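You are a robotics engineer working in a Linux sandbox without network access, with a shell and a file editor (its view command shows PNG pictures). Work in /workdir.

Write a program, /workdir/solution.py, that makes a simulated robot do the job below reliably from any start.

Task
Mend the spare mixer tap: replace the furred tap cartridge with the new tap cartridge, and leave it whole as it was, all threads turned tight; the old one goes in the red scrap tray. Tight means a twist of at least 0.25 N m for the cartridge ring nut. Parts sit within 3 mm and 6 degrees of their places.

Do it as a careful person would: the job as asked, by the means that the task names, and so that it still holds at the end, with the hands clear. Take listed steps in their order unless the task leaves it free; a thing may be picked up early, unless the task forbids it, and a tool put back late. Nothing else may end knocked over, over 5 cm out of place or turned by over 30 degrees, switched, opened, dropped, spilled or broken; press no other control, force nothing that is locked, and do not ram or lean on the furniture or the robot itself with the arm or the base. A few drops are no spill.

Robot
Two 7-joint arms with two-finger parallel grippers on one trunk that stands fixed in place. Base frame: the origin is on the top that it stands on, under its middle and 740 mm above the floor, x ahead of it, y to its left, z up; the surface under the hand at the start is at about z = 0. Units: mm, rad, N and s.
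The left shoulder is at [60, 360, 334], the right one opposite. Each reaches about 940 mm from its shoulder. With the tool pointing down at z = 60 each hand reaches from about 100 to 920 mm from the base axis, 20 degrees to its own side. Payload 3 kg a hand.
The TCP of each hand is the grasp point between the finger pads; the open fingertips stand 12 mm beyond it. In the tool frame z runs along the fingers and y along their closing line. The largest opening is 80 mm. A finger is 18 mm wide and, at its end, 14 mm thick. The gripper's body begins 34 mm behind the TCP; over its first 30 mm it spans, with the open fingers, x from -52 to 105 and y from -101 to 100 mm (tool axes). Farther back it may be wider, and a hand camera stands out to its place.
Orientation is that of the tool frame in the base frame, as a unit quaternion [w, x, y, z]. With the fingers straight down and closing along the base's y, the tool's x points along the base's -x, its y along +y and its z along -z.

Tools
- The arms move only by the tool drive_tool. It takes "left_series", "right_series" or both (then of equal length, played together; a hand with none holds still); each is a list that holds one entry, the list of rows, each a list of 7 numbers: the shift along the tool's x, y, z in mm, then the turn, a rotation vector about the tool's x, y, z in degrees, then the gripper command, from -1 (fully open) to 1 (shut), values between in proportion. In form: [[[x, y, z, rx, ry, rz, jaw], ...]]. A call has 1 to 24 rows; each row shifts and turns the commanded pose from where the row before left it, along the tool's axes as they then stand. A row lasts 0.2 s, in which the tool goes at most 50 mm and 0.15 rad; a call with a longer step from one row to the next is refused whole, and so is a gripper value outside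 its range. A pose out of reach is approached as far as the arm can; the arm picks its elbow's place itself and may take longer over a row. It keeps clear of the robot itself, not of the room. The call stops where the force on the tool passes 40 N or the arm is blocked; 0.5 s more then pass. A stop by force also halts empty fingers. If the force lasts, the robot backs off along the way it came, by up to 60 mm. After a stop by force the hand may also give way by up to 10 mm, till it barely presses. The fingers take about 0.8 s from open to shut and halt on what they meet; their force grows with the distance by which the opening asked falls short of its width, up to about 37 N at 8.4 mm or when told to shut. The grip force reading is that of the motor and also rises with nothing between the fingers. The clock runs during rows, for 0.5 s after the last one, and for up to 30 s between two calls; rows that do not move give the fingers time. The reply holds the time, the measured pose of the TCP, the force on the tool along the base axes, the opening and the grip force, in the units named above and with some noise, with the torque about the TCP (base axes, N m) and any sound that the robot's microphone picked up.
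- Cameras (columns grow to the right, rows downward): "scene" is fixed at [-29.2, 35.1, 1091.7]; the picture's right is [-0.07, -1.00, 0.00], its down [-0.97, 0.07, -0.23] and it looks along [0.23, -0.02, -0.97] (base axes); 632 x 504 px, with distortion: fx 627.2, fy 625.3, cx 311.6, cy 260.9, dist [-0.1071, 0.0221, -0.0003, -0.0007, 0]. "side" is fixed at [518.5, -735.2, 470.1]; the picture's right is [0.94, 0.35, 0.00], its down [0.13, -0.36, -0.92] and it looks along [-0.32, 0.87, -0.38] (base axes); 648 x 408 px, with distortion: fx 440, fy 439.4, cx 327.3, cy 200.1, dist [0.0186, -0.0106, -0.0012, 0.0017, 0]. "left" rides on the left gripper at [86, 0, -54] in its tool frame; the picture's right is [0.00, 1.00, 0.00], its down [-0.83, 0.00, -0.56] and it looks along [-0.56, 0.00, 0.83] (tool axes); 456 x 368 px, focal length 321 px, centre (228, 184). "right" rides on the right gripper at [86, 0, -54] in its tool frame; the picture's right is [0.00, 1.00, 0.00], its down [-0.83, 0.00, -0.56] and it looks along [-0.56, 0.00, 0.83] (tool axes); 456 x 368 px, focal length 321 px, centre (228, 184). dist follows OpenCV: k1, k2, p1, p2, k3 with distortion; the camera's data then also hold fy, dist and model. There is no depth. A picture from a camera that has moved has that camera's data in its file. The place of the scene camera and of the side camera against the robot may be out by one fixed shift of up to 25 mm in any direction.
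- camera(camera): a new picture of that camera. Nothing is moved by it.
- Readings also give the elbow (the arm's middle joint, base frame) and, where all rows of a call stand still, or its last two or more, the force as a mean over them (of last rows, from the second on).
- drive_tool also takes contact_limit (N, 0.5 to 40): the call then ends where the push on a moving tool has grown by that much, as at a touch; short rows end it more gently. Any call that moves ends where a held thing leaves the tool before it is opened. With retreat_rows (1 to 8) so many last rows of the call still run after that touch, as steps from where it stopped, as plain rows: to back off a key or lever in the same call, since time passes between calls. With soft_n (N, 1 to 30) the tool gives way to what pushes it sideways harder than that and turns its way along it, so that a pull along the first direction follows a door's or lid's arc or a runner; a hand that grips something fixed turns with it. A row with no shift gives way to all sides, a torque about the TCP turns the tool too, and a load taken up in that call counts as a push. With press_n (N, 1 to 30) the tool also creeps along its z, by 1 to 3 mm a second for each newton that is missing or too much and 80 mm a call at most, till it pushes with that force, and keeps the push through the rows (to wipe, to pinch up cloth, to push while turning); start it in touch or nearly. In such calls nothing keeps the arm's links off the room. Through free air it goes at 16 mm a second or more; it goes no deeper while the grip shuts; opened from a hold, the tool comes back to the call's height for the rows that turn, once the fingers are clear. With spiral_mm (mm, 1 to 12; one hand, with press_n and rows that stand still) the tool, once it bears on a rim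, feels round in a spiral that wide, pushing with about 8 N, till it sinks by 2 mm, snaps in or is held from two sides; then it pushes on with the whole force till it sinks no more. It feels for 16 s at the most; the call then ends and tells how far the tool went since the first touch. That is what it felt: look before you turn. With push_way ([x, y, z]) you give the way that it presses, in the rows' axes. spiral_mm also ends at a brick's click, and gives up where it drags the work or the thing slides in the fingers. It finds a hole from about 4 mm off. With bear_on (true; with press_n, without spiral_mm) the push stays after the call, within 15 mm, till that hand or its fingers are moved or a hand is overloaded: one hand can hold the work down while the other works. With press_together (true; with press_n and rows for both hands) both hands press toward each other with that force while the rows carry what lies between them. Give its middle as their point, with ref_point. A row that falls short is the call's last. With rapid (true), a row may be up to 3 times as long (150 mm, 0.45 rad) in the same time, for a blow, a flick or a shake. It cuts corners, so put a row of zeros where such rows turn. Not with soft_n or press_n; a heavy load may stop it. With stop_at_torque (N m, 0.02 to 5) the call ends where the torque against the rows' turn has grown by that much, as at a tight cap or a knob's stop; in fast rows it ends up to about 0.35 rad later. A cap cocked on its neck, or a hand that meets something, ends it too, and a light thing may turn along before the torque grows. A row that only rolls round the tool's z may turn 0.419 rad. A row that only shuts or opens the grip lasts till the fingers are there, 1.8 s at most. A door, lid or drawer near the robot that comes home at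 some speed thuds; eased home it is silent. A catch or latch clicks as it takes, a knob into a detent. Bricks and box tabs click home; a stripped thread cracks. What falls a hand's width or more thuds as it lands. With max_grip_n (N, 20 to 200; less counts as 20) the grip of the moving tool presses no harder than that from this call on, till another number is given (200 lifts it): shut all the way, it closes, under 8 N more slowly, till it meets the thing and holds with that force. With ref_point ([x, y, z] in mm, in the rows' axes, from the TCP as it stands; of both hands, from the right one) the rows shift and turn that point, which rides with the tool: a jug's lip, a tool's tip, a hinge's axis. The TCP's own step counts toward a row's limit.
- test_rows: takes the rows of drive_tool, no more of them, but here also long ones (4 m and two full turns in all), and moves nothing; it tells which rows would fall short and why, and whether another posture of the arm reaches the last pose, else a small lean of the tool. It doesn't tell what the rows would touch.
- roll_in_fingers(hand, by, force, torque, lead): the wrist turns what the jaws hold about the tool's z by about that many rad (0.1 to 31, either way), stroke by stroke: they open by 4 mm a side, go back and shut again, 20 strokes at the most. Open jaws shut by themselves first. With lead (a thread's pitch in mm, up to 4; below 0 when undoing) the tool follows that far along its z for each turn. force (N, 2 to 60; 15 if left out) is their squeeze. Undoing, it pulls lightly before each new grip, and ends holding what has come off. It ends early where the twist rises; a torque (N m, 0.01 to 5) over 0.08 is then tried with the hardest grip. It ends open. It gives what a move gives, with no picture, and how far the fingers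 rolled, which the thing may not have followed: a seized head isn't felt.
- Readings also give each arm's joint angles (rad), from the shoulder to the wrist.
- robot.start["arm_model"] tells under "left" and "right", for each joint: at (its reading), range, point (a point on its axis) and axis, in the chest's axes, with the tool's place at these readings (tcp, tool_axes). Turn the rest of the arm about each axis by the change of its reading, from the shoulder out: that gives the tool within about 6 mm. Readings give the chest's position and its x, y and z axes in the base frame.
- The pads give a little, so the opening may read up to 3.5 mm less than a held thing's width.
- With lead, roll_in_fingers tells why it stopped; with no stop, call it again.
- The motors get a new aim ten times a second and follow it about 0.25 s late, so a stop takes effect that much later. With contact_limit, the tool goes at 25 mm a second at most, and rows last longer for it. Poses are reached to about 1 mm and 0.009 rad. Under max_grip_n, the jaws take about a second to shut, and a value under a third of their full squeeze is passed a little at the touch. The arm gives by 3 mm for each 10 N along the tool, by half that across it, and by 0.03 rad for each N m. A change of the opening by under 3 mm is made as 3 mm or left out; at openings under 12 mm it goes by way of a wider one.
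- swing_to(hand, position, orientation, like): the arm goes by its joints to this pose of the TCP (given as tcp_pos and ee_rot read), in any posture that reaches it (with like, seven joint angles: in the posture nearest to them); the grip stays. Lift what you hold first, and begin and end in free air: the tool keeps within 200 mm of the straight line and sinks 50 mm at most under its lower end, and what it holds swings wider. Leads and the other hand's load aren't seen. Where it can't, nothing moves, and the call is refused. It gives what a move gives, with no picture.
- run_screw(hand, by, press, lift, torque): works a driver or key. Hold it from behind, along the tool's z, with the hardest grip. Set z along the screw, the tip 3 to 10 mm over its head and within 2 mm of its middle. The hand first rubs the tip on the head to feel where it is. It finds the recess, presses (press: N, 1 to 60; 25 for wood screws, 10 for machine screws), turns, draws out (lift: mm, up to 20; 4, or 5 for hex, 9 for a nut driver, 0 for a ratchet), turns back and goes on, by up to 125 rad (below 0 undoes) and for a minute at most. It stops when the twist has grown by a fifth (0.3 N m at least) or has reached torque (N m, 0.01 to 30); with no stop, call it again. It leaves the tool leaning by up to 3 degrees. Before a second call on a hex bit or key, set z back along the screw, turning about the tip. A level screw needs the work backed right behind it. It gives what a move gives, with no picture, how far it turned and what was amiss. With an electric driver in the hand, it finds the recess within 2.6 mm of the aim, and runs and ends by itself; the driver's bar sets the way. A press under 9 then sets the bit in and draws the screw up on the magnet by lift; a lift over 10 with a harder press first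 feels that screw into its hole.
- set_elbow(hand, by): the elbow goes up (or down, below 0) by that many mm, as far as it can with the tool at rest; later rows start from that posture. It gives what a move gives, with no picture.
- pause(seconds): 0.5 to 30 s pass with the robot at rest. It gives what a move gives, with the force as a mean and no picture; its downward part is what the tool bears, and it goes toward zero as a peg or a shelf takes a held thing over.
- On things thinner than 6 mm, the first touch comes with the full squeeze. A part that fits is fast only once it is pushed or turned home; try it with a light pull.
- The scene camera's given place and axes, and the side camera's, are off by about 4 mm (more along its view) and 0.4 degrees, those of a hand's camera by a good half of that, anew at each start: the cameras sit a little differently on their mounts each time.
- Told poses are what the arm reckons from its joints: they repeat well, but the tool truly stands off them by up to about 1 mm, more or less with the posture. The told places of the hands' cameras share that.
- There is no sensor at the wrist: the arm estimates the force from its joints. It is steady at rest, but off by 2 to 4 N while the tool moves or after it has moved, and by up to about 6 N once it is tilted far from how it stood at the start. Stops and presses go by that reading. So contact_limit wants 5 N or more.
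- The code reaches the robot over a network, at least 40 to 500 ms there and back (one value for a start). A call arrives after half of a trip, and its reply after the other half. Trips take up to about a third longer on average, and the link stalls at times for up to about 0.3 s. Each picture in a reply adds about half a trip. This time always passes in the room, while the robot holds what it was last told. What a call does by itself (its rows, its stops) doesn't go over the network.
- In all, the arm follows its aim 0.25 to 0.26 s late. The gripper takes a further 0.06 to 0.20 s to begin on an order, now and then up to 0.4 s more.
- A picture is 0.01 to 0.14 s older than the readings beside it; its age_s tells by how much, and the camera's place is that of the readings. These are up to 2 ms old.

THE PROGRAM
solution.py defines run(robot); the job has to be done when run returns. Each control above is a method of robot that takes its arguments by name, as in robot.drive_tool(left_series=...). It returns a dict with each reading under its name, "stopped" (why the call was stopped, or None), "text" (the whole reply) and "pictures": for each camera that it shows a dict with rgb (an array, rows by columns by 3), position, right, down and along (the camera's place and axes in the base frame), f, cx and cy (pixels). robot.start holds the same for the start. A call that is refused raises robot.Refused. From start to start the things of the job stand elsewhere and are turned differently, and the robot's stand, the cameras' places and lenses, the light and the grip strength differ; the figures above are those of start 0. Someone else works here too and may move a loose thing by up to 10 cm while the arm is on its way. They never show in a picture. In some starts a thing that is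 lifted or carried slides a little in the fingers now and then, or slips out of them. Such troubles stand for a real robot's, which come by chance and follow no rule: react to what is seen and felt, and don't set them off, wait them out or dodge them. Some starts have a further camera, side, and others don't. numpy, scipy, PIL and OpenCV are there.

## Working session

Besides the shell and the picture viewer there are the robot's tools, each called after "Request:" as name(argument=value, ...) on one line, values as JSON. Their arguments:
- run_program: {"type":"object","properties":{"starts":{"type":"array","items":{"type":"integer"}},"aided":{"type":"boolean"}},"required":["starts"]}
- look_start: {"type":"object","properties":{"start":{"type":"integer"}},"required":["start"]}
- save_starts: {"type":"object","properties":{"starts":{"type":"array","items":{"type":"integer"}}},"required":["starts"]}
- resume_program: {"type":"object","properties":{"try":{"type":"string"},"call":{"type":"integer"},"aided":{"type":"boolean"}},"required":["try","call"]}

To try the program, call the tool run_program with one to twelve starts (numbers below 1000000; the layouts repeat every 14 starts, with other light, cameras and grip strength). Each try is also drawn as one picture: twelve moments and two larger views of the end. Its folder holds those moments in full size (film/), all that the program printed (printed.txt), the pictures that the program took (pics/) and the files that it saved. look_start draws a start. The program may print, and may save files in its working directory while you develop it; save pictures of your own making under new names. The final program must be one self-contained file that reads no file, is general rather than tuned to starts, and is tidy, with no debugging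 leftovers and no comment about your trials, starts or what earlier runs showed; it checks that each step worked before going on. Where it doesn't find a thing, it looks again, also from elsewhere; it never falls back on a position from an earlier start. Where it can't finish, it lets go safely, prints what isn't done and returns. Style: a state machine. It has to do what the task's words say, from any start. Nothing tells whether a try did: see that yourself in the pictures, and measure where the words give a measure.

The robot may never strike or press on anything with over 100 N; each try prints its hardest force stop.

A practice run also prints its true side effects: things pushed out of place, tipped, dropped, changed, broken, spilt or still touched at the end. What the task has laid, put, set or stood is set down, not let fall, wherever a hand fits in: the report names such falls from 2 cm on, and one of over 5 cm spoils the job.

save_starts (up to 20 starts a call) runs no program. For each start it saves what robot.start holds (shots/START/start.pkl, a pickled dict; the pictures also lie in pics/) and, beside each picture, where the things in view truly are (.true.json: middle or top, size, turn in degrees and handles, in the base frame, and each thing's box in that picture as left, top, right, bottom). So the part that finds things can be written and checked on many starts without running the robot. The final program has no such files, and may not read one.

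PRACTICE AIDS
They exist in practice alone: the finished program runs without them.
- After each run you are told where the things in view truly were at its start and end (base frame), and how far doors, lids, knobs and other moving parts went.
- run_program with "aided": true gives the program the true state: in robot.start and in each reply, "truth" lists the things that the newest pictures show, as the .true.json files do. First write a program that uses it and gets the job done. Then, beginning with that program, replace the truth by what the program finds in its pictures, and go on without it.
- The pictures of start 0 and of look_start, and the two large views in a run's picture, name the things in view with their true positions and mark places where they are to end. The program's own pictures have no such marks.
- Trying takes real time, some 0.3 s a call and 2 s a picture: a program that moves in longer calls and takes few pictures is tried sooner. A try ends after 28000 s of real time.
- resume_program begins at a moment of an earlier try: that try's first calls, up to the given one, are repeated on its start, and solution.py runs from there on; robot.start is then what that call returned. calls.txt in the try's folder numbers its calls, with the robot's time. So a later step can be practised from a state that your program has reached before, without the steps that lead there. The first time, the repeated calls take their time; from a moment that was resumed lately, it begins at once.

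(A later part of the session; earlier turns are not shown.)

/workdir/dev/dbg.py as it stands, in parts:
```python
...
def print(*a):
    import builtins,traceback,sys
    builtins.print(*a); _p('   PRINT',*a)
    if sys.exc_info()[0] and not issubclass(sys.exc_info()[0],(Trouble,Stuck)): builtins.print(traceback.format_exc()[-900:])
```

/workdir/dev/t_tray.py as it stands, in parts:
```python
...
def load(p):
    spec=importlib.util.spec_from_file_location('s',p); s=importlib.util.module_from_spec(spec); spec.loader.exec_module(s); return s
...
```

```bash
cd /workdir && grep -vn "test short\|test ok" runs/107_start351/dbg.txt | tail -90 | cut -c1-260
```

```text
166:  172 drive l t284 [642.1 572.8  73.5] -60.1 -40.3 F[ 0.5  1.6 -1.4] Mz0.25 o39.9 g0 q3 0.3  
167:  173 drive l t286 [652.5 556.5  96.6] -60.1 -40.3 F[ 0.1  2.6 -0.7] Mz0.08 o39.9 g0 q3 0.3  
168:  174 drive l t288 [652.  555.9 136.1] -60.1 -40.3 F[ 1.3  1.7 -1.9] Mz0.2 o39.9 g0 q3 0.3  
169:174 t288 SEARCH old cartridge left
170:  175 drive l t290 [652.  555.9 136. ] -60.1 -40.3 F[ 1.4  1.7 -1.9] Mz0.21 o80.1 g0 q3 0.3  
171:  177 drive l t293 [556.2 569.6 166.7] 14.9 0.0 F[ 0.   0.9 -3.6] Mz-0.09 o80.1 g0 q3 0.3  
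172:  178 pic left ['look_at', 'search'] new ta [250, 476, 34] -90 0 | cartri [572, 399, 13] -87 0 | mixer  [470, 559, 16] 118 0 | furred [652, 558, 17] 31 90
173:    178 guesses  [([633.0, 586.0, 17.0], 90), ([633.0, 586.0, 17.0], 90)] share 0.50
174:  179 drive l t296 [556.6 569.8 166.4] 14.9 -0.1 F[ 0.2  1.  -3.5] Mz-0.13 o80.1 g0 q3 0.3  
175:  181 drive l t299 [642.8 548.2 103.7] 90.2 0.1 F[ 0.1  2.5 -4.5] Mz0.01 o80.1 g0 q3 0.1  
176:  182 drive l t301 [642.1 548.1 105. ] 90.0 0.1 F[ 1.9  2.1 -4.4] Mz-0.1 o80.1 g0 q3 0.1  
177:  183 pic left ['look_at', 'confirm'] new ta [250, 476, 34] -90 0 | cartri [572, 399, 13] -87 0 | mixer  [470, 559, 16] 118 0 | furred [652, 558, 17] 31 90
178:    183 confirm  old cartridge [634.4 584.7  17.3] h46 t90 share 0.43
179:183 t301 FETCH old cartridge left
180:  184 drive l t306 [642.1 548.2 105. ] 90.0 0.1 F[ 1.9  2.2 -4.4] Mz-0.09 o68.9 g0 q3 0.1  
181:  186 drive l t310 [644.6 566.9 104.8] -59.5 -0.1 F[-0.8  3.7 -2.7] Mz-0.04 o68.9 g0 q3 0.6  
182:  187 set_e l t312 [644.4 567.6 104.5] -59.3 0.0 F[ 0.1  2.5 -3. ] Mz0.1 o68.9 g0 q3 0.4  
183:  188 pic left ['see_again', 'g'] new ta [250, 476, 34] -90 0 | cartri [572, 399, 13] -87 0 | mixer  [470, 559, 16] 118 0 | furred [652, 558, 17] 31 90
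184:    188 see_again True old cartridge [633.9 587.   17.3] h46 t90 share 0.47
185:  189 drive l t316 [643.9 569.5  44.7] -59.3 0.0 F[ 0.2  1.4 -2.9] Mz0.12 o68.9 g0 q3 0.3  
186:  190 pic left ['see_again', 'g'] new ta [250, 476, 34] -90 0 | cartri [572, 399, 13] -87 0 | mixer  [470, 559, 16] 118 0 | furred [652, 558, 17] 31 90
187:    190 see_again True old cartridge [633.1 588.   17.3] h46 t90 share 0.48
188:  191 drive l t318 [642.5 570.5  17.2] -59.3 0.0 F[-1.5  1.5 -1.4] Mz0.06 o68.9 g0 q3 0.3  
189:  192 drive l t320 [643.4 570.4  17. ] -59.3 0.0 F[-1.4  0.9 -1.7] Mz0.06 o68.9 g0 q3 0.3  
190:  193 drive l t322 [643.4 570.5  17. ] -59.3 0.0 F[-1.4  0.9 -1.7] Mz0.06 o33.2 g29 q3 0.3  
191:  194 drive l t324 [643.7 570.4  57.4] -59.3 0.0 F[ 1.4  1.4 -2.9] Mz-0.2 o33.2 g30 q3 0.3  
192:  195 pic left ['lift', 'fetch'] new ta [250, 476, 34] -90 0 | cartri [572, 399, 13] -87 0 | mixer  [470, 559, 16] 118 0 | furred [651, 557, 57] 31 90
193:    195 see_held  [18.8 -0.9 -1.5] up 95.3 share 0.40
194:  197 drive l t329 [644.  571.4 335.5] -59.3 0.0 F[-1.5  2.  -2.8] Mz-0.17 o33.2 g29 q3 0.4  
195:  198 drive l t334 [292.6 122.  337. ] -125.0 0.3 F[ 0.7  2.9 -3.2] Mz0.11 o33.2 g30 q3 0.6  
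196:  199 drive l t336 [147.3  89.8 337.5] -150.9 0.2 F[ 1.3  3.5 -2.9] Mz-0.06 o33.2 g29 q3 0.6  
197:  200 drive l t339 [147.   89.1  68.2] -150.9 0.2 F[ 1.8  2.1 -3.4] Mz0.03 o33.2 g29 q3 1.8  
198:  201 set_e l t341 [146.8  89.3  68.2] -150.9 0.3 F[ 1.2  1.1 -2.9] Mz-0.09 o33.2 g29 q3 1.8  
199:  202 drive l t342 [148.3  86.5  65.6] -151.0 -0.1 F[-0.8  3.2 -3.4] Mz0.1 o33.2 g30 q3 2.0  
200:   DROPPED at rim [148.3  86.9  65.9 209.2   0. ]
201:  203 drive l t343 [148.6  86.1  45.9] -151.0 -0.2 F[ 0.5  3.4 -2. ] Mz0.14 o33.2 g30 q3 2.3  
202:  204 drive l t346 [148.4  86.2  46.7] -151.0 -0.1 F[0.5 3.1 0.7] Mz0.07 o0.0 g22 q3 2.3  
203:   PRINT scrap: left at the rim on purpose
204:204 t346 RECOVER old cartridge left
205:  205 drive l t347 [148.4  86.2  46.7] -151.0 -0.1 F[0.5 3.  3.1] Mz0.07 o0.0 g22 q3 2.3  
206:   PRINT Looking for the old cartridge.
207:  206 drive l t349 [148.4  86.3  46.9] -151.0 -0.2 F[ 0.7  2.2 -2.5] Mz0.0 o39.9 g0 q3 2.3  
208:  207 drive l t351 [148.7  86.9  75.4] -151.0 -0.1 F[-0.3  1.9 -1.6] Mz-0.1 o39.9 g0 q3 1.6  
209:  208 drive l t353 [148.7  86.4 115.9] -151.0 -0.2 F[ 1.8  3.1 -3.5] Mz-0.14 o39.9 g0 q3 1.2  
210:208 t353 SEARCH old cartridge left
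211:  209 drive l t354 [148.7  86.4 115.9] -151.0 -0.2 F[ 1.9  3.2 -3.5] Mz-0.14 o80.1 g0 q3 1.2  
212:  210 set_e l t356 [148.7  86.4 115.8] -151.0 -0.2 F[ 1.3  2.7 -3.6] Mz-0.1 o80.1 g0 q3 1.0  ['left hand out of reach, approached as far as the arm can: row 1']
213:  212 drive l t359 [130.  118.5 182.7] -59.8 -15.0 F[ 0.5  1.1 -2.4] Mz-0.07 o80.1 g0 q3 1.0  
214:  213 set_e l t361 [130.4 118.6 182.3] -60.0 -15.0 F[-1.   3.2 -2.7] Mz0.13 o80.1 g0 q3 0.4  
215:  214 pic left ['look_at', 'search'] new ta [250, 476, 34] -90 0 | cartri [572, 399, 13] -87 0 | mixer  [470, 559, 16] 118 0 | furred [137, 80, 17] -61 90
216:    214 guesses  [([164.0, 97.0, 17.0], 90), ([328.0, 95.0, 17.0], 90)] share 0.22
217:  215 drive l t365 [130.4 118.5 182.4] -60.0 -15.0 F[-1.1  3.1 -2.6] Mz0.13 o80.1 g0 q3 0.4  
218:  217 drive l t368 [148.7  88.1 104.8] -135.5 -15.2 F[ 1.9  2.4 -2.8] Mz0.1 o80.1 g0 q3 0.2  
219:  218 pic left ['look_at', 'confirm'] new ta [250, 476, 34] -90 0 | cartri [572, 399, 13] -87 0 | mixer  [470, 559, 16] 118 0 | furred [137, 80, 17] -61 90
220:    218 confirm  old cartridge [165.1  96.5  17.3] h-65 t90 share 0.38
221:218 t368 FETCH old cartridge left
222:  219 drive l t374 [148.8  88.1 104.9] -135.3 -15.1 F[ 1.9  2.5 -2.6] Mz0.1 o68.9 g0 q3 0.2  
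223:  221 drive l t376 [118.5  70.6 104.9] -151.6 -0.1 F[ 1.5  2.6 -2.6] Mz0.06 o68.9 g0 q3 -0.7  
224:  222 pic left ['see_again', 'g'] new ta [250, 476, 34] -90 0 | cartri [572, 399, 13] -87 0 | mixer  [470, 559, 16] 118 0 | furred [137, 80, 17] -61 90
225:    222 see_again True old cartridge [165.3  96.2  17.3] h-65 t90 share 0.39
226:  223 drive l t380 [119.4  70.2  45.6] -151.5 -0.2 F[ 1.6  3.6 -3. ] Mz0.22 o68.9 g0 q3 -0.4  
227:  224 pic left ['see_again', 'g'] new ta [250, 476, 34] -90 0 | cartri [572, 399, 13] -87 0 | mixer  [470, 559, 16] 118 0 | furred [137, 80, 17] -61 90
228:    224 see_again True old cartridge [165.3  96.2  17.3] h-64 t90 share 0.37
229:  225 drive l t383 [119.5  70.4  17.2] -151.4 -0.1 F[ 0.5  2.5 -2.6] Mz0.21 o68.9 g0 q3 0.2  
230:  226 drive l t385 [119.4  70.5  17.2] -150.9 -0.1 F[ 0.6  2.6 -2. ] Mz0.19 o22.8 g30 q3 0.2  
231:  227 drive l t387 [119.6  70.2  57.5] -150.9 -0.1 F[ 1.8  4.  -2.8] Mz-0.07 o22.8 g29 q3 -0.4  
232:  228 pic left ['lift', 'fetch'] new ta [250, 476, 34] -90 0 | cartri [572, 399, 13] -87 0 | mixer  [470, 559, 16] 118 0 | furred [137, 80, 57] -60 90
233:    228 see_held  [52.5 -0.8  1.1] up 88.5 share 0.42
234:  230 drive l t390 [137.7  83.7  65.1] -143.3 -0.1 F[ 0.4  2.7 -2. ] Mz-0.01 o22.8 g29 q3 -1.0  
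235:   DROPPED at rim [136.9  84.1  65.4 217.    0. ]
236:  231 drive l t392 [137.3  83.6  45.2] -143.2 -0.1 F[ 0.5  2.  -3. ] Mz-0.08 o22.8 g29 q3 -0.4  
237:  232 drive l t394 [137.3  83.6  45.1] -143.3 -0.2 F[ 0.9  2.2 -2.1] Mz0.01 o0.0 g23 q3 -0.4  
238:   PRINT scrap: left at the rim on purpose
239:232 t394 RECOVER old cartridge left
240:  233 drive l t395 [137.3  83.6  45.1] -143.3 -0.2 F[ 1.6  2.3 -2.7] Mz0.0 o0.0 g23 q3 -0.4  
241:   PRINT Looking for the old cartridge.
242:  234 drive l t397 [137.2  83.6  45.1] -143.3 -0.2 F[ 1.6  2.3 -2.7] Mz-0.01 o39.9 g0 q3 -0.4  
243:  235 drive l t399 [137.6  83.7  68.3] -143.3 -0.1 F[-0.1  2.8 -2. ] Mz-0.13 o39.9 g0 q3 -1.3  ['left hand out of reach, approached as far as the arm can: row 4 (row 4: joint 1, 4 at its end (1 is at the shoulder); 
244:  236 drive l t400 [137.6  83.6  68.3] -143.2 -0.1 F[-0.1  2.7 -2. ] Mz-0.14 o39.9 g0 q3 -1.3  ['left hand out of reach, approached as far as the arm can: row 1 (row 1: joint 1, 4 at its end (1 is at the shoulder); 
245:236 t400 SEARCH old cartridge left
246:  237 drive l t401 [137.6  83.6  68.3] -143.2 -0.1 F[-0.2  2.8 -2. ] Mz-0.13 o80.1 g0 q3 -1.3  
353:  345 drive l t432 [137.9  83.6  68.2] -173.1 0.2 F[ 1.4  2.5 -2.9] Mz-0.03 o80.1 g0 q3 -1.4  
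354:    345 make_room True  
458:    448 make_room False  
502:    491 make_room False  
503:   PRINT Giving up: the left arm cannot withdraw.
504:491 t432 GIVE_UP old cartridge left
505:   PRINT Not done: the old cartridge is not in the tray; the new cartridge is not fitted; the ring nut is not fitted; the lever is not fitted
549:    534 make_room False  
550:PEAK MB 358 (-1, -1)
```

```bash
cd /workdir && cat dev/src/e_motion.py
```

```text
# ------------------------------------------------------------------------------------ motion

LAYERS = np.linspace(0, 275, 16)    # whatever is large and has not been seen past counts as this high
MARGIN = 22.0                       # by so much a large thing may be mapped too big
STIFFNESS = 2.3                     # N for each mm that the hand is held back along its fingers
MAST = [((0, 0, 0), (0, 0, 60), 45), ((-60, 0, 92), (50, 0, 92), 33), ((-10, 0, 100), (-190, 0, 1000), 24)]

# The hand in the tool's axes: balls (x, y, z, radius), corners (x, z), and points of the fingers from their pads.
FINGERTIP = 12.3
HAND = np.array([(x, y, z, 27) for x in (-24, 8) for y in (-76, -38, 0, 38, 76) for z in (-60, -85)]
                + [(86, 0, -54, 22), (55, 0, -72, 16), (-46, 0, -48, 8)]
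                + [(0, 0, z, 54) for z in (-130, -175, -220)], float)
TIP_CORNERS = np.array([(-9, FINGERTIP), (9, FINGERTIP)])
BODY_CORNERS = np.array([(-52, -44.5), (96, -49), (-52, -130)])
FINGERS = np.array(list(product((-9.5, 0, 9.5), (-22, -12, -1.5, 1.5, 12, 22), np.arange(13, -35, -4.0))))
CAMERA, CAMERA_AIM = np.array([86.0, 0.0, -54.0]), np.array([-0.62, 0.0, 0.78])
NO_LOAD = np.zeros((0, 4))

# Balls along the forearm: how far back from the wrist, how far inward, and their radius.
FOREARM = np.array([(0, 0, 56), (0, 78, 54), (75, 80, 45), (145, 50, 48), (215, 0, 58)], float)


def hang(corners, pitch):
    """How far the lowest of these corners of the hand is under the TCP."""
    pitch = np.radians(pitch)
    return (np.stack([np.sin(pitch), np.cos(pitch)], axis=-1) @ corners.T).max(axis=-1)


def least_height(pitch):
    """How low over a level surface the TCP may go."""
    return max(hang(TIP_CORNERS, pitch), hang(BODY_CORNERS, pitch) + 4.5)


def straddles(pose, width, part, lie):
    """Tell whether the fingers, at this pose and so wide apart, are clear of the part."""
    fingers = lie.local(Lie.of_tool(pose).at(FINGERS + np.sign(FINGERS) * [0, width / 2, 0]))
    return not any(solid.holds(fingers).any() for solid in part.solids)


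class Block:
    """An upright box with rounded corners; with no half length and half width, a cylinder."""

    def __init__(self, place, height, radius, heading=0.0, half=(0.0, 0.0)):
        self.middle, self.height, self.radius = point(place, 0), height, radius
        self.axes, self.half = level(heading + np.array([0.0, 90.0])), np.array(half, float)

    def corners(self):
        ways = level(np.arange(15, 360, 30.0))
        rim = self.middle + (np.sign(ways @ self.axes.T) * self.half) @ self.axes + self.radius * ways
        return np.vstack([rim, rim + self.height * UP])

    def distance(self, points):
        aside = np.linalg.norm(np.maximum(abs((points - self.middle) @ self.axes.T) - self.half, 0), axis=-1)
        return np.hypot(np.maximum(aside - self.radius, 0), np.maximum(points[..., 2] - self.height, 0))


class Room:
    """What the hands must keep clear of."""

    def __init__(self):
        self.to_wall = np.zeros(GRID.shape[:2])
        self.to_clutter = np.zeros((len(LAYERS), *GRID.shape[:2]))
        self.things = {}        # name: blocks
        self.arms = []

    def columns(self):
        return MAST + [(point(arm.shoulder, 0), point(arm.shoulder, z), radius)
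                       for arm in self.arms for z, radius in ((70, 82), (334, 60))]

    def map(self, overhead, close, small):
        """Map the large things and the walls. Space is free where a view shows the table through it."""
        def shows_table(view, z=0.0):
            return ndimage.binary_erosion(view.from_above(view.table, GRID + z * UP) > 0.5, iterations=1 + int(z / 100))

        def around(place, radius):
            return apart(GRID, place) < radius

        seen = np.any([shows_table(view) for view in overhead], axis=0)
        hidden = [(overhead[0].on_level(overhead[0].project(point(arm.shoulder, z)), 0), 110 + z / 6)
                  for arm in self.arms for z in range(0, 420, 30)]
        free = np.any([seen, GRID[..., 0] < 0] + [around(*patch) for patch in small + hidden], axis=0)
        solid = cv2.morphologyEx((~free).astype(np.uint8), cv2.MORPH_CLOSE, disc(3))
        large = cv2.dilate(cv2.morphologyEx(solid, cv2.MORPH_OPEN, disc(90 / CELL)), disc(44 / CELL)) & solid
        bare = np.any([shows_table(view) for view in close], axis=0)
        footing = cv2.morphologyEx(large & ~bare, cv2.MORPH_OPEN, disc(9))
        large = ndimage.binary_propagation(footing, mask=large)     # with no footing, it was only hidden from above
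        empty = [np.any([~large] + [shows_table(view, z) for view in overhead + close], axis=0) for z in LAYERS]
        self.to_clutter = ndimage.distance_transform_edt(empty, sampling=(LAYERS[1], CELL, CELL))

        for view in close:
            seen |= shows_table(view) & around(view.origin, 1.3 * view.origin[2])
        inside = cv2.morphologyEx(seen.astype(np.uint8), cv2.MORPH_OPEN, disc(6)).astype(bool)
        for arm in self.arms:
            inside |= around(arm.shoulder, 170) | around(arm.home, 140)
        hull = cv2.convexHull(np.argwhere(inside)[:, ::-1].astype(np.int32))
        self.to_wall = ndimage.distance_transform_edt(cv2.fillConvexPoly(np.zeros_like(solid), hull, 1)) * CELL - 20

    def clearance(self, centres, radii, mover=None, ignore=()):
        """How far each of these balls is from the nearest obstacle, the table apart."""
        z = centres[..., 2]
        cells = np.array([z / LAYERS[1], *np.moveaxis((centres - GRID[0, 0])[..., :2] / CELL, -1, 0)])
        gap = np.hypot(ndimage.map_coordinates(self.to_clutter, cells, order=1, mode="nearest"),
                       np.maximum(z - LAYERS[-1], 0)) + MARGIN * ("margin" in ignore)
        gap = np.minimum(gap, ndimage.map_coordinates(self.to_wall, cells[1:], order=1, mode="nearest"))
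        for name, blocks in self.things.items():
            for block in () if name in ignore else blocks:
                gap = np.minimum(gap, block.distance(centres))
        limbs = [limb for arm in self.arms if arm is not mover and "arms" not in ignore for limb in arm.limbs()]
        for a, b, radius in () if "robot" in ignore else self.columns() + limbs:
            gap = np.minimum(gap, distance_to_segment(centres, np.array(a, float), np.array(b, float)) - radius)
        return gap - radii


class Arm:
    """One arm: its reach, its way round obstacles, and the calls that move it."""

    UPPER, FORE, WRIST_BACK, WRIST_ASIDE = 326.6, 392.8, 207.0, 88.0
    SPAN = (196.0, 702.0)       # least and greatest distance from the shoulder to the wrist
    ROOMY, TIGHT = 16.0, 3.0    # the clearance wanted on the way, and the least at a grasp

    def __init__(self, robot, side, room):
        self.robot, self.side, self.room = robot, side, room
        self.reply = robot.start
        self.shoulder = np.array([60.0, 360.0 if side == "left" else -360.0, 334.0])
        self.twist_middle = 45.0 if side == "right" else -45.0
        self.pose = np.zeros(5)                     # the commanded pose
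        self.pose = self.home = self.measured()
        self.way_back = None                        # where its sweep out of the way began
        self.opening = 80.0                         # the commanded opening
        self.load = NO_LOAD                         # balls round the held part, in the tool's axes
        self.grip = 0.0                             # the opening at which that part is held
        self.latched = False                        # whether the last catch that it heard snapped in, or popped out
        self.barred = []                            # poses at which it has fallen short or met something
        self.mount = np.zeros(6)                    # the error of the hand camera's told place
        room.arms.append(self)

    # Readings.

    def call(self, control, **arguments):
        self.reply = getattr(self.robot, control)(**arguments)
        for sound in re.findall(r"\b(?:snap|pop)\b", self.reply["text"]):
            self.latched = sound == "snap"

    def read(self, name):
        return np.array(self.reply[f"{self.side}_{name}"], float)

    def tool(self):
        return Lie(self.read("tcp_pos"), Rotation.from_quat(np.roll(self.read("ee_rot"), -1)).as_matrix())

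    def measured(self):
        pose = pose_of(self.read("tcp_pos"), self.tool().axes)
        pose[3] = self.pose[3] + wrap(pose[3] - self.pose[3])
        return pose

    def force(self):
        return self.read("mean force" if f"{self.side}_mean force" in self.reply else "wrist_force")

    def look(self):
        return View(self.robot.camera(camera=self.side)["pictures"][self.side]).correct(self.mount)

    # The arm's shape, reckoned for the posture with the elbow up.

    def polar(self, pose):
        """Bearing and distance from the shoulder, height, twist of the wrist, and pitch."""
        away = pose[..., :3] - self.shoulder
        twist = wrap(pose[..., 3] - bearing(away) - self.twist_middle) + self.twist_middle
        return np.stack([bearing(away), np.hypot(away[..., 0], away[..., 1]), pose[..., 2], twist, pose[..., 4]], -1)

    def unpolar(self, polar):
        place = self.shoulder + level(polar[..., 0]) * polar[..., 1:2]
        return np.stack([place[..., 0], place[..., 1], polar[..., 2], polar[..., 0] + polar[..., 3], polar[..., 4]], -1)

    def joints(self, poses):
        """The elbow, the wrist, and the margin of reach at these poses."""
        fingers = tool_axes(poses)[..., 2]
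        flange = poses[..., :3] - self.WRIST_BACK * fingers
        across = level(bearing(flange - self.shoulder) + 90)
        aside = unit(np.cross(fingers, across))
        wrist = flange - self.WRIST_ASIDE * aside
        span = np.linalg.norm(wrist - self.shoulder, axis=-1, keepdims=True)
        toward = (wrist - self.shoulder) / span
        along = (self.UPPER ** 2 - self.FORE ** 2 + span ** 2) / (2 * span)
        upward = unit(UP - toward * toward[..., 2:])
        elbow = self.shoulder + along * toward + np.sqrt(np.maximum(self.UPPER ** 2 - along ** 2, 0)) * upward
        polar = self.polar(poses)
        forearm = unit(wrist - elbow)
        bend = np.degrees(np.arctan2((forearm * aside).sum(axis=-1), (forearm * fingers).sum(axis=-1)))
        skew = np.degrees(np.arcsin(abs((fingers * across).sum(axis=-1))))
        margins = [span[..., 0] - self.SPAN[0], self.SPAN[1] - span[..., 0],
                   1.5 * (bend + 19), 3 * (30 + np.clip(bend, 0, 45) / 3 - skew),
                   150 - abs(polar[..., 3] - self.twist_middle), 156 - abs(polar[..., 0])]
        return elbow, wrist, np.min(margins, axis=0)

    def posture(self, pose):
        """The joint angles of the posture with the elbow up, near enough to choose it by."""
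        elbow, wrist, _ = self.joints(pose)
        turn = bearing(wrist - self.shoulder)
        upper, fore, fingers = (np.degrees(np.arctan2(limb @ level(turn), limb[2])) for limb in
                                (elbow - self.shoulder, wrist - elbow, tool_axes(pose)[:, 2]))
        upper, fore, mirror = upper - 14.6, fore % 360 + 12.1, np.sign(self.twist_middle)
        twist = self.polar(pose)[3] + wrap(self.polar(pose)[0] - turn)
        return np.radians([mirror * turn, upper, 0, fore - upper, 0, wrap(fingers - fore), -mirror * twist])

    def limbs(self):
        elbow, wrist, _ = self.joints(self.pose)
        across, axes = level(self.polar(self.pose)[0] + 90), tool_axes(self.pose)
        palm = self.pose[:3] - 60 * axes[:, 2]
        return [(self.shoulder - 70 * across, self.shoulder + 70 * across, 52), (self.shoulder, elbow, 62),
                (elbow, wrist, 70), (wrist, palm, 70), (palm - 70 * axes[:, 1], palm + 70 * axes[:, 1], 60)]

    def clearance(self, poses, ignore=(), opening=None):
        """The clearance of the hand, its load and the forearm at each pose; below 0 if out of reach."""
        half = (self.opening if opening is None else opening) / 2
        fingers = [(0, sign * (half + out), z, radius) for sign in (-1, 1)
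                   for out, z, radius in ((8, 2, 11), (11, -12, 13), (14, -26, 15))]
        balls = np.vstack([HAND, fingers, self.load])
        elbow, wrist, reach = self.joints(poses)
        centres = poses[..., None, :3] + balls[:, :3] @ np.swapaxes(tool_axes(poses), -1, -2)
        inward = level(bearing(wrist - self.shoulder) + 2 * self.twist_middle)
        forearm = wrist[..., None, :] + FOREARM[:, :2] @ np.stack([unit(elbow - wrist), inward], axis=-2)
        gaps = self.room.clearance(np.concatenate([centres, forearm], axis=-2), np.r_[balls[:, 3], FOREARM[:, 2]],
                                   self, ignore)
        over_table = poses[..., 2] - hang(BODY_CORNERS, poses[..., 4])
        return np.where(reach < 0, reach - 100, np.minimum(gaps.min(axis=-1), over_table))

    # Planning.

    def cost(self, poses, back, ignore=(), opening=None):
        """What speaks against each pose, come to from so far back: little room, a folded arm, a twisted wrist."""
        way = np.stack([backed_off(poses, distance) for distance in np.linspace(0, back, 3 if back else 1)])
        room = self.clearance(way, ignore, opening).min(axis=0)
        strain = np.maximum(30 - self.joints(poses)[2], 0) + abs(self.polar(poses)[..., 3]) / 20
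        for pose in self.barred:
            strain += 50 * (apart(poses, pose) + abs(wrap(poses[..., 3:] - pose[3:])).sum(axis=-1) < 70)
        return np.where(room > self.TIGHT, strain - np.minimum(room, 40) / 2 - np.minimum(room, 15) + 35, np.inf)

    def routes(self, goal):
        """Free ways to the goal, the lowest first; each is a list of legs, each an array of poses."""
        a, b = self.polar(self.pose), self.polar(goal)
        ends = self.clearance(np.array([self.pose, goal]))
        wanted = min(self.ROOMY, ends.min() - 1)
        share = np.linspace(0, 1, 21)[:, None]
        early, late = np.clip(2.5 * share, 0, 1), np.clip(2.5 * share - 1.5, 0, 1)
        turns = [(share, share), (early, early), (late, late)]
        if abs(a[4] - b[4]) > 20:
            turns += [(early, late), (late, early)]
        low, high = sorted((a[2], b[2]))
        rises = (0, 25, 55, 90, 140, 200, 270, 340, -90, -180)
        heights = [None] + [high + rise for rise in rises if high + rise >= low]
        for height, bulge, turn in product(heights, (0, 60, -60, 140, -140), turns):
            across = a + (b - a) * np.hstack([share, share, share, *turn])
            across[:, 1] += bulge * np.sin(np.pi * share[:, 0])
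            if height is not None:
                across[:, 2] = height
            legs = [np.linspace(a, across[0], 9), across, np.linspace(across[-1], b, 9)]
            legs = [self.unpolar(leg) for leg in legs if np.ptp(leg, axis=0).max() > 0.01]
            way = np.vstack([goal, *legs])
            away = np.minimum(*(np.linalg.norm((way - end)[:, :3], axis=1) for end in (self.pose, goal)))
            if (self.clearance(way) >= np.maximum(wanted, np.minimum(away / 8 - 8, 7))).all():
                yield legs

    def series(self, poses, openings=None):
        poses = np.vstack([self.pose, poses])
        axes = tool_axes(poses)
        shifts = np.einsum("nij,ni->nj", axes[:-1], np.diff(poses[:, :3], axis=0))
        turns = Rotation.from_matrix(np.swapaxes(axes[:-1], 1, 2) @ axes[1:]).as_rotvec(degrees=True)
        grips = 1 - np.array(openings or [self.opening] * len(shifts)) / 40
        return {f"{self.side}_series": [np.c_[shifts, turns, grips].tolist()]}

    def can_follow(self, poses):
        return not self.robot.test_rows(**self.series(poses)).get(f"{self.side} hand would fall short")

    def can_turn(self, start, end):
        """Tell whether the hand, now above the start, could turn to its yaw, go down to it and turn on to the end."""
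        above = raised(start, self.pose[2] - start[2])
        turn = self.polar(start)[3] - self.polar(self.pose)[3]
        return self.can_follow([*np.linspace(above - [0, 0, 0, turn, 0], above, 4), *np.linspace(start, end, 4)])

    # Moving.

    def drive(self, poses, openings=None, **options):
        """Play these poses, one a row. Tells whether the call was stopped by a touch or a twist."""
        for first in range(0, len(poses), 24):
            batch = np.array(poses[first:first + 24])
            self.call("drive_tool", **self.series(batch, openings), **options)
            stopped = self.reply["stopped"] or ""
            short = "as far as the arm can" in self.reply["text"] or "arm near" in stopped
            self.pose = batch[-1]
            if stopped or short:
                self.pose = raised(self.measured(), -self.force()[2] / STIFFNESS)
            if len(self.load) and self.read("opening") < self.grip - 3:
                raise Trouble("the part has slipped")
            if short or (stopped and not options) or "left the tool" in stopped:
                self.barred.append(batch[-1])
                kind = OutOfReach if short else Trouble
                raise kind(f"the {self.side} arm was stopped: {stopped or 'out of reach'}")
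            if stopped:
                return True
        return False

    def steps(self, leg, step):
        """The leg cut into rows."""
        leg = np.vstack([self.pose, leg])
        leg[:, 3] = np.unwrap(leg[:, 3], period=360)
        change = np.diff(leg, axis=0)
        cost = np.maximum(np.linalg.norm(change[:, :3], axis=1) / step, np.hypot(change[:, 3], change[:, 4]) / 8)
        clock = np.r_[0, np.cumsum(cost + 1e-6)]
        ticks = np.linspace(0, clock[-1], int(np.ceil(clock[-1])) + 1)[1:]
        return np.stack([np.interp(ticks, clock, column) for column in leg.T], axis=1)

    def move(self, pose, step=20.0, rest=0, **options):
        """Go straight to the pose, and rest there for so many rows."""
        return self.drive([*self.steps([pose], step)] + [pose] * rest, **options)

    def retreat(self, pose, **options):
        """Go straight toward the pose, as far as the arm can."""
        with suppress(OutOfReach):
            self.move(pose, **options)

    def travel(self, goal, then=()):
        """Go round the obstacles to the goal, if the arm can do that and then go on as told."""
        for _, legs in zip(range(5), self.routes(goal)):
            corners = [pose for leg in legs for pose in (leg[2::2] if len(leg) > 9 else leg[-1:])]
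            if self.can_follow(corners + list(then) or [goal]):
                try:
                    for leg in legs:
                        self.drive(self.steps(leg, 25.0 if len(self.load) else 40.0))
                except OutOfReach:
                    return False
                return True
        return False

    def reach(self, poses, costs, back, onward=0.0):
        """Go and wait so far behind the best of these poses that the arm can go on to; return that pose."""
        poses = [poses[index] for index in np.argsort(costs)[:20] if np.isfinite(costs[index])]
        for _ in range(3):
            self.raise_elbow()
            for pose in poses:
                if self.travel(backed_off(pose, back), [raised(pose, onward)]):
                    self.raise_elbow()
                    self.settle()
                    return pose
            if not poses or not self.make_room():
                break
        return None

    def make_room(self):
        """If the hand is hemmed in, go to a pose close by from which it can rise more freely."""
        shifts, share = (0, -50, 50), np.linspace(0, 1, 8)[:, None, None]
        changes = np.array(list(product(shifts, shifts, (0, 50), (0, -30, 30), (0, -self.pose[4], -20))))
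        poses = self.pose + changes
        way = self.clearance(self.pose + share * changes)
        above = self.clearance(poses + share * np.outer(np.maximum(320 - poses[:, 2], 0), [0, 0, 1, 0, 0]))
        gains = np.minimum(above.min(axis=0), 25) - np.linalg.norm(changes, axis=1) / 20
        gains[way.min(axis=0) < min(way[0, 0], self.ROOMY) - 2] = -np.inf
        for index in np.argsort(-gains)[:10]:
            if gains[index] > gains[0] and self.can_follow([poses[index]]):
                self.move(poses[index], step=10)
                return True
        return False

    def settle(self, tolerance=1.1):
        """In free air: if the reckoned pose has drifted from the measured one, go to it anew."""
        goal = self.pose
        for _ in range(2):
            error = self.measured() - goal
            if np.linalg.norm(error[:3]) > tolerance or abs(wrap(error[3:])).max() > 0.9:
                self.pose = self.measured()
                self.move(goal, rest=1)

    def jaws(self, *openings):
        """Take the fingers through these openings, one a row, and return the opening that they reach."""
        openings = np.clip(openings + openings[-1:], 0, 80).tolist()
        self.opening = openings[-1]
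        self.drive([self.pose] * len(openings), openings)
        return float(self.read("opening"))

    def slacken(self):
        """Ease the squeeze before letting go, since opening from a hard grip can jolt the arm."""
        width = float(self.read("opening"))
        if self.opening == 0 and width > 16:
            self.jaws(width - 3, width - 3)

    def lower(self, pose):
        """Go down to the pose, the last of the way slowly, and stop at a touch."""
        near = raised(pose, np.clip(self.pose[2] - pose[2], 0, 9))
        rows = [*self.steps([near], 4), *np.linspace(near, pose, 6)[1:], pose, pose]
        self.drive(rows, contact_limit=9)

    def press(self, force, depth):
        """Push straight down with up to this force, but no more than so deep, or till a catch snaps in."""
        z = floor = self.measured()[2]
        while (push := self.force()[2]) < force - 2 and z > floor - depth and not self.latched:
            self.move(raised(self.pose, -min(0.7 * (force - push) + 1, 9) / STIFFNESS), step=2, rest=3)
            sunk, z = z - self.measured()[2], self.measured()[2]
            if sunk < 0.4 and self.force()[2] < push + 1:
                break
        self.ease()

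    def ease(self):
        """Take the push off what the hand bears on, without pulling at it."""
        z = self.measured()[2]
        for _ in range(3):
            if self.force()[2] > 6 and self.measured()[2] < z + 1:
                self.move(raised(self.pose, (self.force()[2] - 3) / STIFFNESS / 1.5), step=4, rest=2)
        self.pose = raised(self.measured(), -max(self.force()[2], 0) / STIFFNESS / 1.5)

    def feel_in(self):
        """Bear on a rim and feel round in a spiral, till what the hand holds sinks home."""
        self.drive([self.pose] * 3, press_n=12, spiral_mm=4)
        self.pose = self.measured()

    def roll(self, **options):
        """Let the wrist screw on what the fingers hold. Tells whether the twist rose to the torque asked."""
        wrist = self.read("joint angles")[6]
        self.call("roll_in_fingers", hand=self.side, **options)
        turned = np.degrees(self.read("joint angles")[6] - wrist)
        self.pose = self.pose - [0, 0, 0, np.sign(self.twist_middle) * turned, 0]
        self.pose, self.opening = self.measured(), float(self.read("opening"))
        return "torque asked" in (self.reply["stopped"] or "")

    def untwist(self):
        """In free air: get back into the usual posture, if the wrist has been wound out of it."""
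        self.raise_elbow()
        if abs(self.read("joint angles") - self.posture(self.pose)).max() > 0.8:
            if self.travel(raised(self.pose, max(330 - self.pose[2], 0))):
                self.swing(self.pose)

    def raise_elbow(self):
        rise = self.joints(self.pose)[0][2] - self.read("elbow")[2]
        if rise > 6:
            self.call("set_elbow", hand=self.side, by=float(rise + 10))

    def swing(self, pose):
        """Go to a pose in free air by the joints, into the posture with the elbow up."""
        turn = np.roll(Rotation.from_matrix(tool_axes(pose)).as_quat(), 1)
        try:
            self.call("swing_to", hand=self.side, position=pose[:3].tolist(), orientation=turn.tolist(),
                      like=self.posture(pose).tolist())
        except self.robot.Refused:
            return
        self.pose = pose
        if self.reply["stopped"]:
            raise Stuck(f"the {self.side} arm has met something: {self.reply['stopped']}")

    def aloft(self, turn):
        """The high pose in which the arm points this way; behind the robot it stretches its elbow away."""
        distance = np.interp(np.abs(turn), (70, 110), (420, 490))
        return self.unpolar(np.stack(np.broadcast_arrays(turn, distance, 430.0, 0.0, 0.0), axis=-1))

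    def sweep(self, turn):
        """Sweep round the shoulder till the arm points this way: slowly and by feel, as it may be unseen."""
        start = self.polar(self.pose)
        for end in np.linspace(start[0], turn, int(abs(turn - start[0]) // 50) + 2)[1:]:
            touched, arc = True, self.aloft(np.linspace(self.polar(self.pose)[0], end, 9))
            with suppress(OutOfReach):
                touched = self.drive(self.steps(arc[1:], 40.0), contact_limit=14)
            if touched:
                self.move(self.aloft(self.polar(self.pose)[0] - 8 * np.sign(turn - start[0])))
            self.swing(self.pose)
            if touched:
                return


class Hold(NamedTuple):
    """A part in the fingers, with its lie in the tool's axes."""
    part: Part
    lie: Lie

    @property
    def upright_pitch(self):
        """The pitch at which the part would be upright."""
        return wrap(20 - np.degrees(np.arctan2(self.lie.axes[0, 2], -self.lie.axes[2, 2]))) - 20

    def pose_for(self, place, z, yaw, pitch=None):
        """The pose that has the part over the place, its lowest point at z; upright, if no pitch is given."""
        pose = pose_at(place, z, yaw, self.upright_pitch if pitch is None else pitch)
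        lie = self.lie.out_of(Lie((0, 0, 0), tool_axes(pose)))
        pose[:3] -= point(lie.at(self.part.middle) if lie.tilt > 8 else lie.foot, self.part.lowest(lie))
        return pose

    def fall(self, pitch):
        """How far over a surface the part still is when the hand, at this pitch, can go no lower."""
        return max(least_height(pitch) - 1 - self.pose_for((0, 0), 0, 0, pitch)[2], 0)

    def best_pitch(self):
        """The pitch for putting the part down on its foot or else on its side, and what speaks against it."""
        def cost(pitch):
            tilt = abs(pitch - self.upright_pitch)
            steady = tilt < self.part.tipping or abs(tilt - 90) < 3 and self.part is not NUT
            return (tilt + 1.5 * self.fall(pitch) if steady and self.fall(pitch) < 36 else 200 + abs(pitch) / 10), pitch

        pitches = np.linspace(np.clip(self.upright_pitch, -91, 50), 0, 47 if abs(self.upright_pitch) > 20 else 3)
        return min(map(cost, pitches))[::-1]
```

View /workdir/runs/107_start351/film.png

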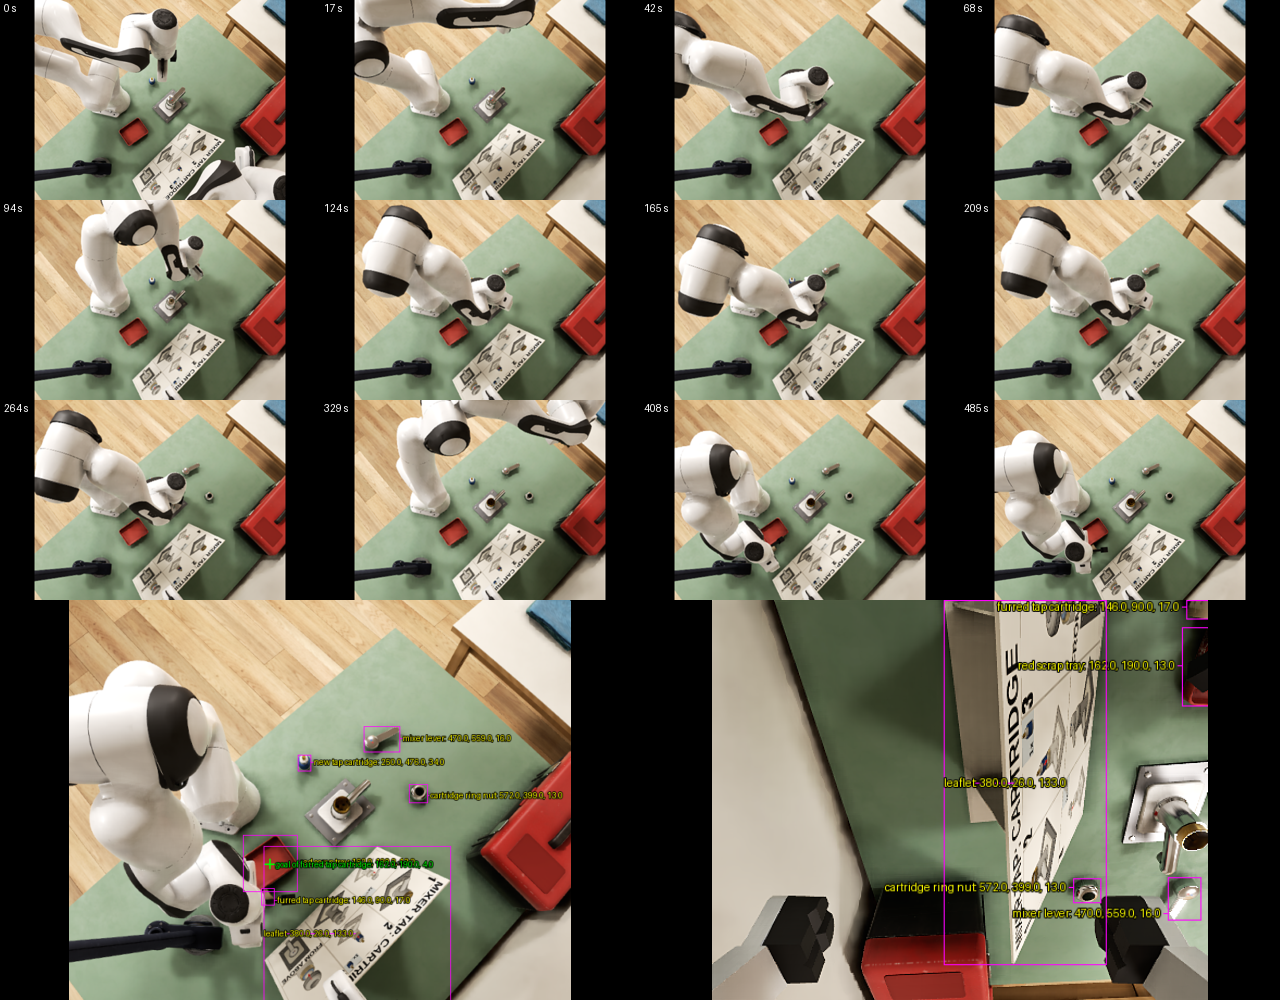

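```bash
cd /workdir && cat dev/log.py | head -60; python3 - <<'E'
import pickle, numpy as np
L=pickle.load(open('runs/107_start351/log.pkl','rb'))
print(type(L), len(L))
print(L[0].keys() if isinstance(L[0],dict) else [type(x) for x in L[0]])
E
```

```text
# ---- dev only
import pickle, time as _time
np.set_printoptions(precision=1, suppress=True, linewidth=220)
OFFLINE=False
class Spy:
    """Wraps the robot: prints each call, saves pictures with truth."""
    def __init__(s, robot, verbose=True):
        s.r=robot; s.start=robot.start; s.last=robot.start; s.Refused=robot.Refused; s.n=0; s.tag=''; s.log=[]; s.verbose=verbose
        s.truth={t['name']:t for t in robot.start.get('truth') or []}
        if not OFFLINE: pickle.dump(dict(robot.start),open('replay.pkl','wb'))
    def __getattr__(s,name):
        def call(**kw):
            try: r=getattr(s.r,name)(**kw)
            except s.Refused as e:
                _p('   REFUSED',name,e); raise
            s.n+=1
            q=dict(r); q['pictures']={c:dict(p,rgb=cv2.imencode('.png',p['rgb'])[1]) for c,p in (r.get('pictures') or {}).items()}
            if not OFFLINE:
                with open('replay.pkl','ab') as o: pickle.dump((name,kw,q),o)
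            if name=='camera':
                c=kw['camera']; p=dict(r['pictures'][c]); p['rgb']=cv2.imencode('.png',p['rgb'][...,::-1])[1]
                for t in r.get('truth') or []: s.truth[t['name']]=t
                import sys; f=sys._getframe(1); st=[]
                while f and len(st)<4: st.append(f.f_code.co_name); f=f.f_back
                rec=dict(n=s.n,cam=c,tag=s.tag,stack=st,pic=p,truth=r.get('truth'),rd={k:v for k,v in s.last.items() if k not in('pictures','truth','arm_model')})
                if not OFFLINE:
                    with open('log.pkl','ab') as o: pickle.dump(rec,o)
                if True: _p(f'  {s.n} pic {c} {st[1:3]}',' | '.join(f"{t['name'][:6]} {[int(v) for v in t['centre']]} {t['yaw']:.0f} {t['tilt']}" for t in r.get('truth') or [] if any(k in t['name'] for k in('cartridge','lever'))))
            elif name=='test_rows':
                bad=[v for k,v in r.items() if 'fall short' in k and v]
                if bad: _p(f'  {s.n} test short',str(bad)[:150])
            else:
                s.last=r; h=kw.get('hand') or ('left' if 'left_series' in kw else 'right')
                ex=[l for l in r['text'].split('\n') if not l.startswith(('chest','left_','right_','t:','right joints','left joints','stopped'))]
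                R=Rotation.from_quat(np.roll(r[h+'_ee_rot'],-1)).as_matrix(); yaw=bearing(R[:,1])-90; pit=np.degrees(np.arctan2(R[:,2]@level(yaw),-R[2,2]))
                _p(f"  {s.n} {name[:5]} {h[0]} t{r['t']:.0f} {np.array(r[h+'_tcp_pos'])} {wrap(yaw):.1f} {pit:.1f} F{np.array(r.get(h+'_mean force',r[h+'_wrist_force']))} Mz{r[h+'_ft_torque'][2]} o{r[h+'_opening']} g{r[h+'_gripper_force']:.0f} q3 {r[h+'_joint angles'][2]:.1f}",(r['stopped'] or '')[:60],str(ex)[:120] if ex else '')
            return r
        return call
<class 'dict'> 7Traceback (most recent call last):
  File "<stdin>", line 4, in <module>
KeyError: 0
```

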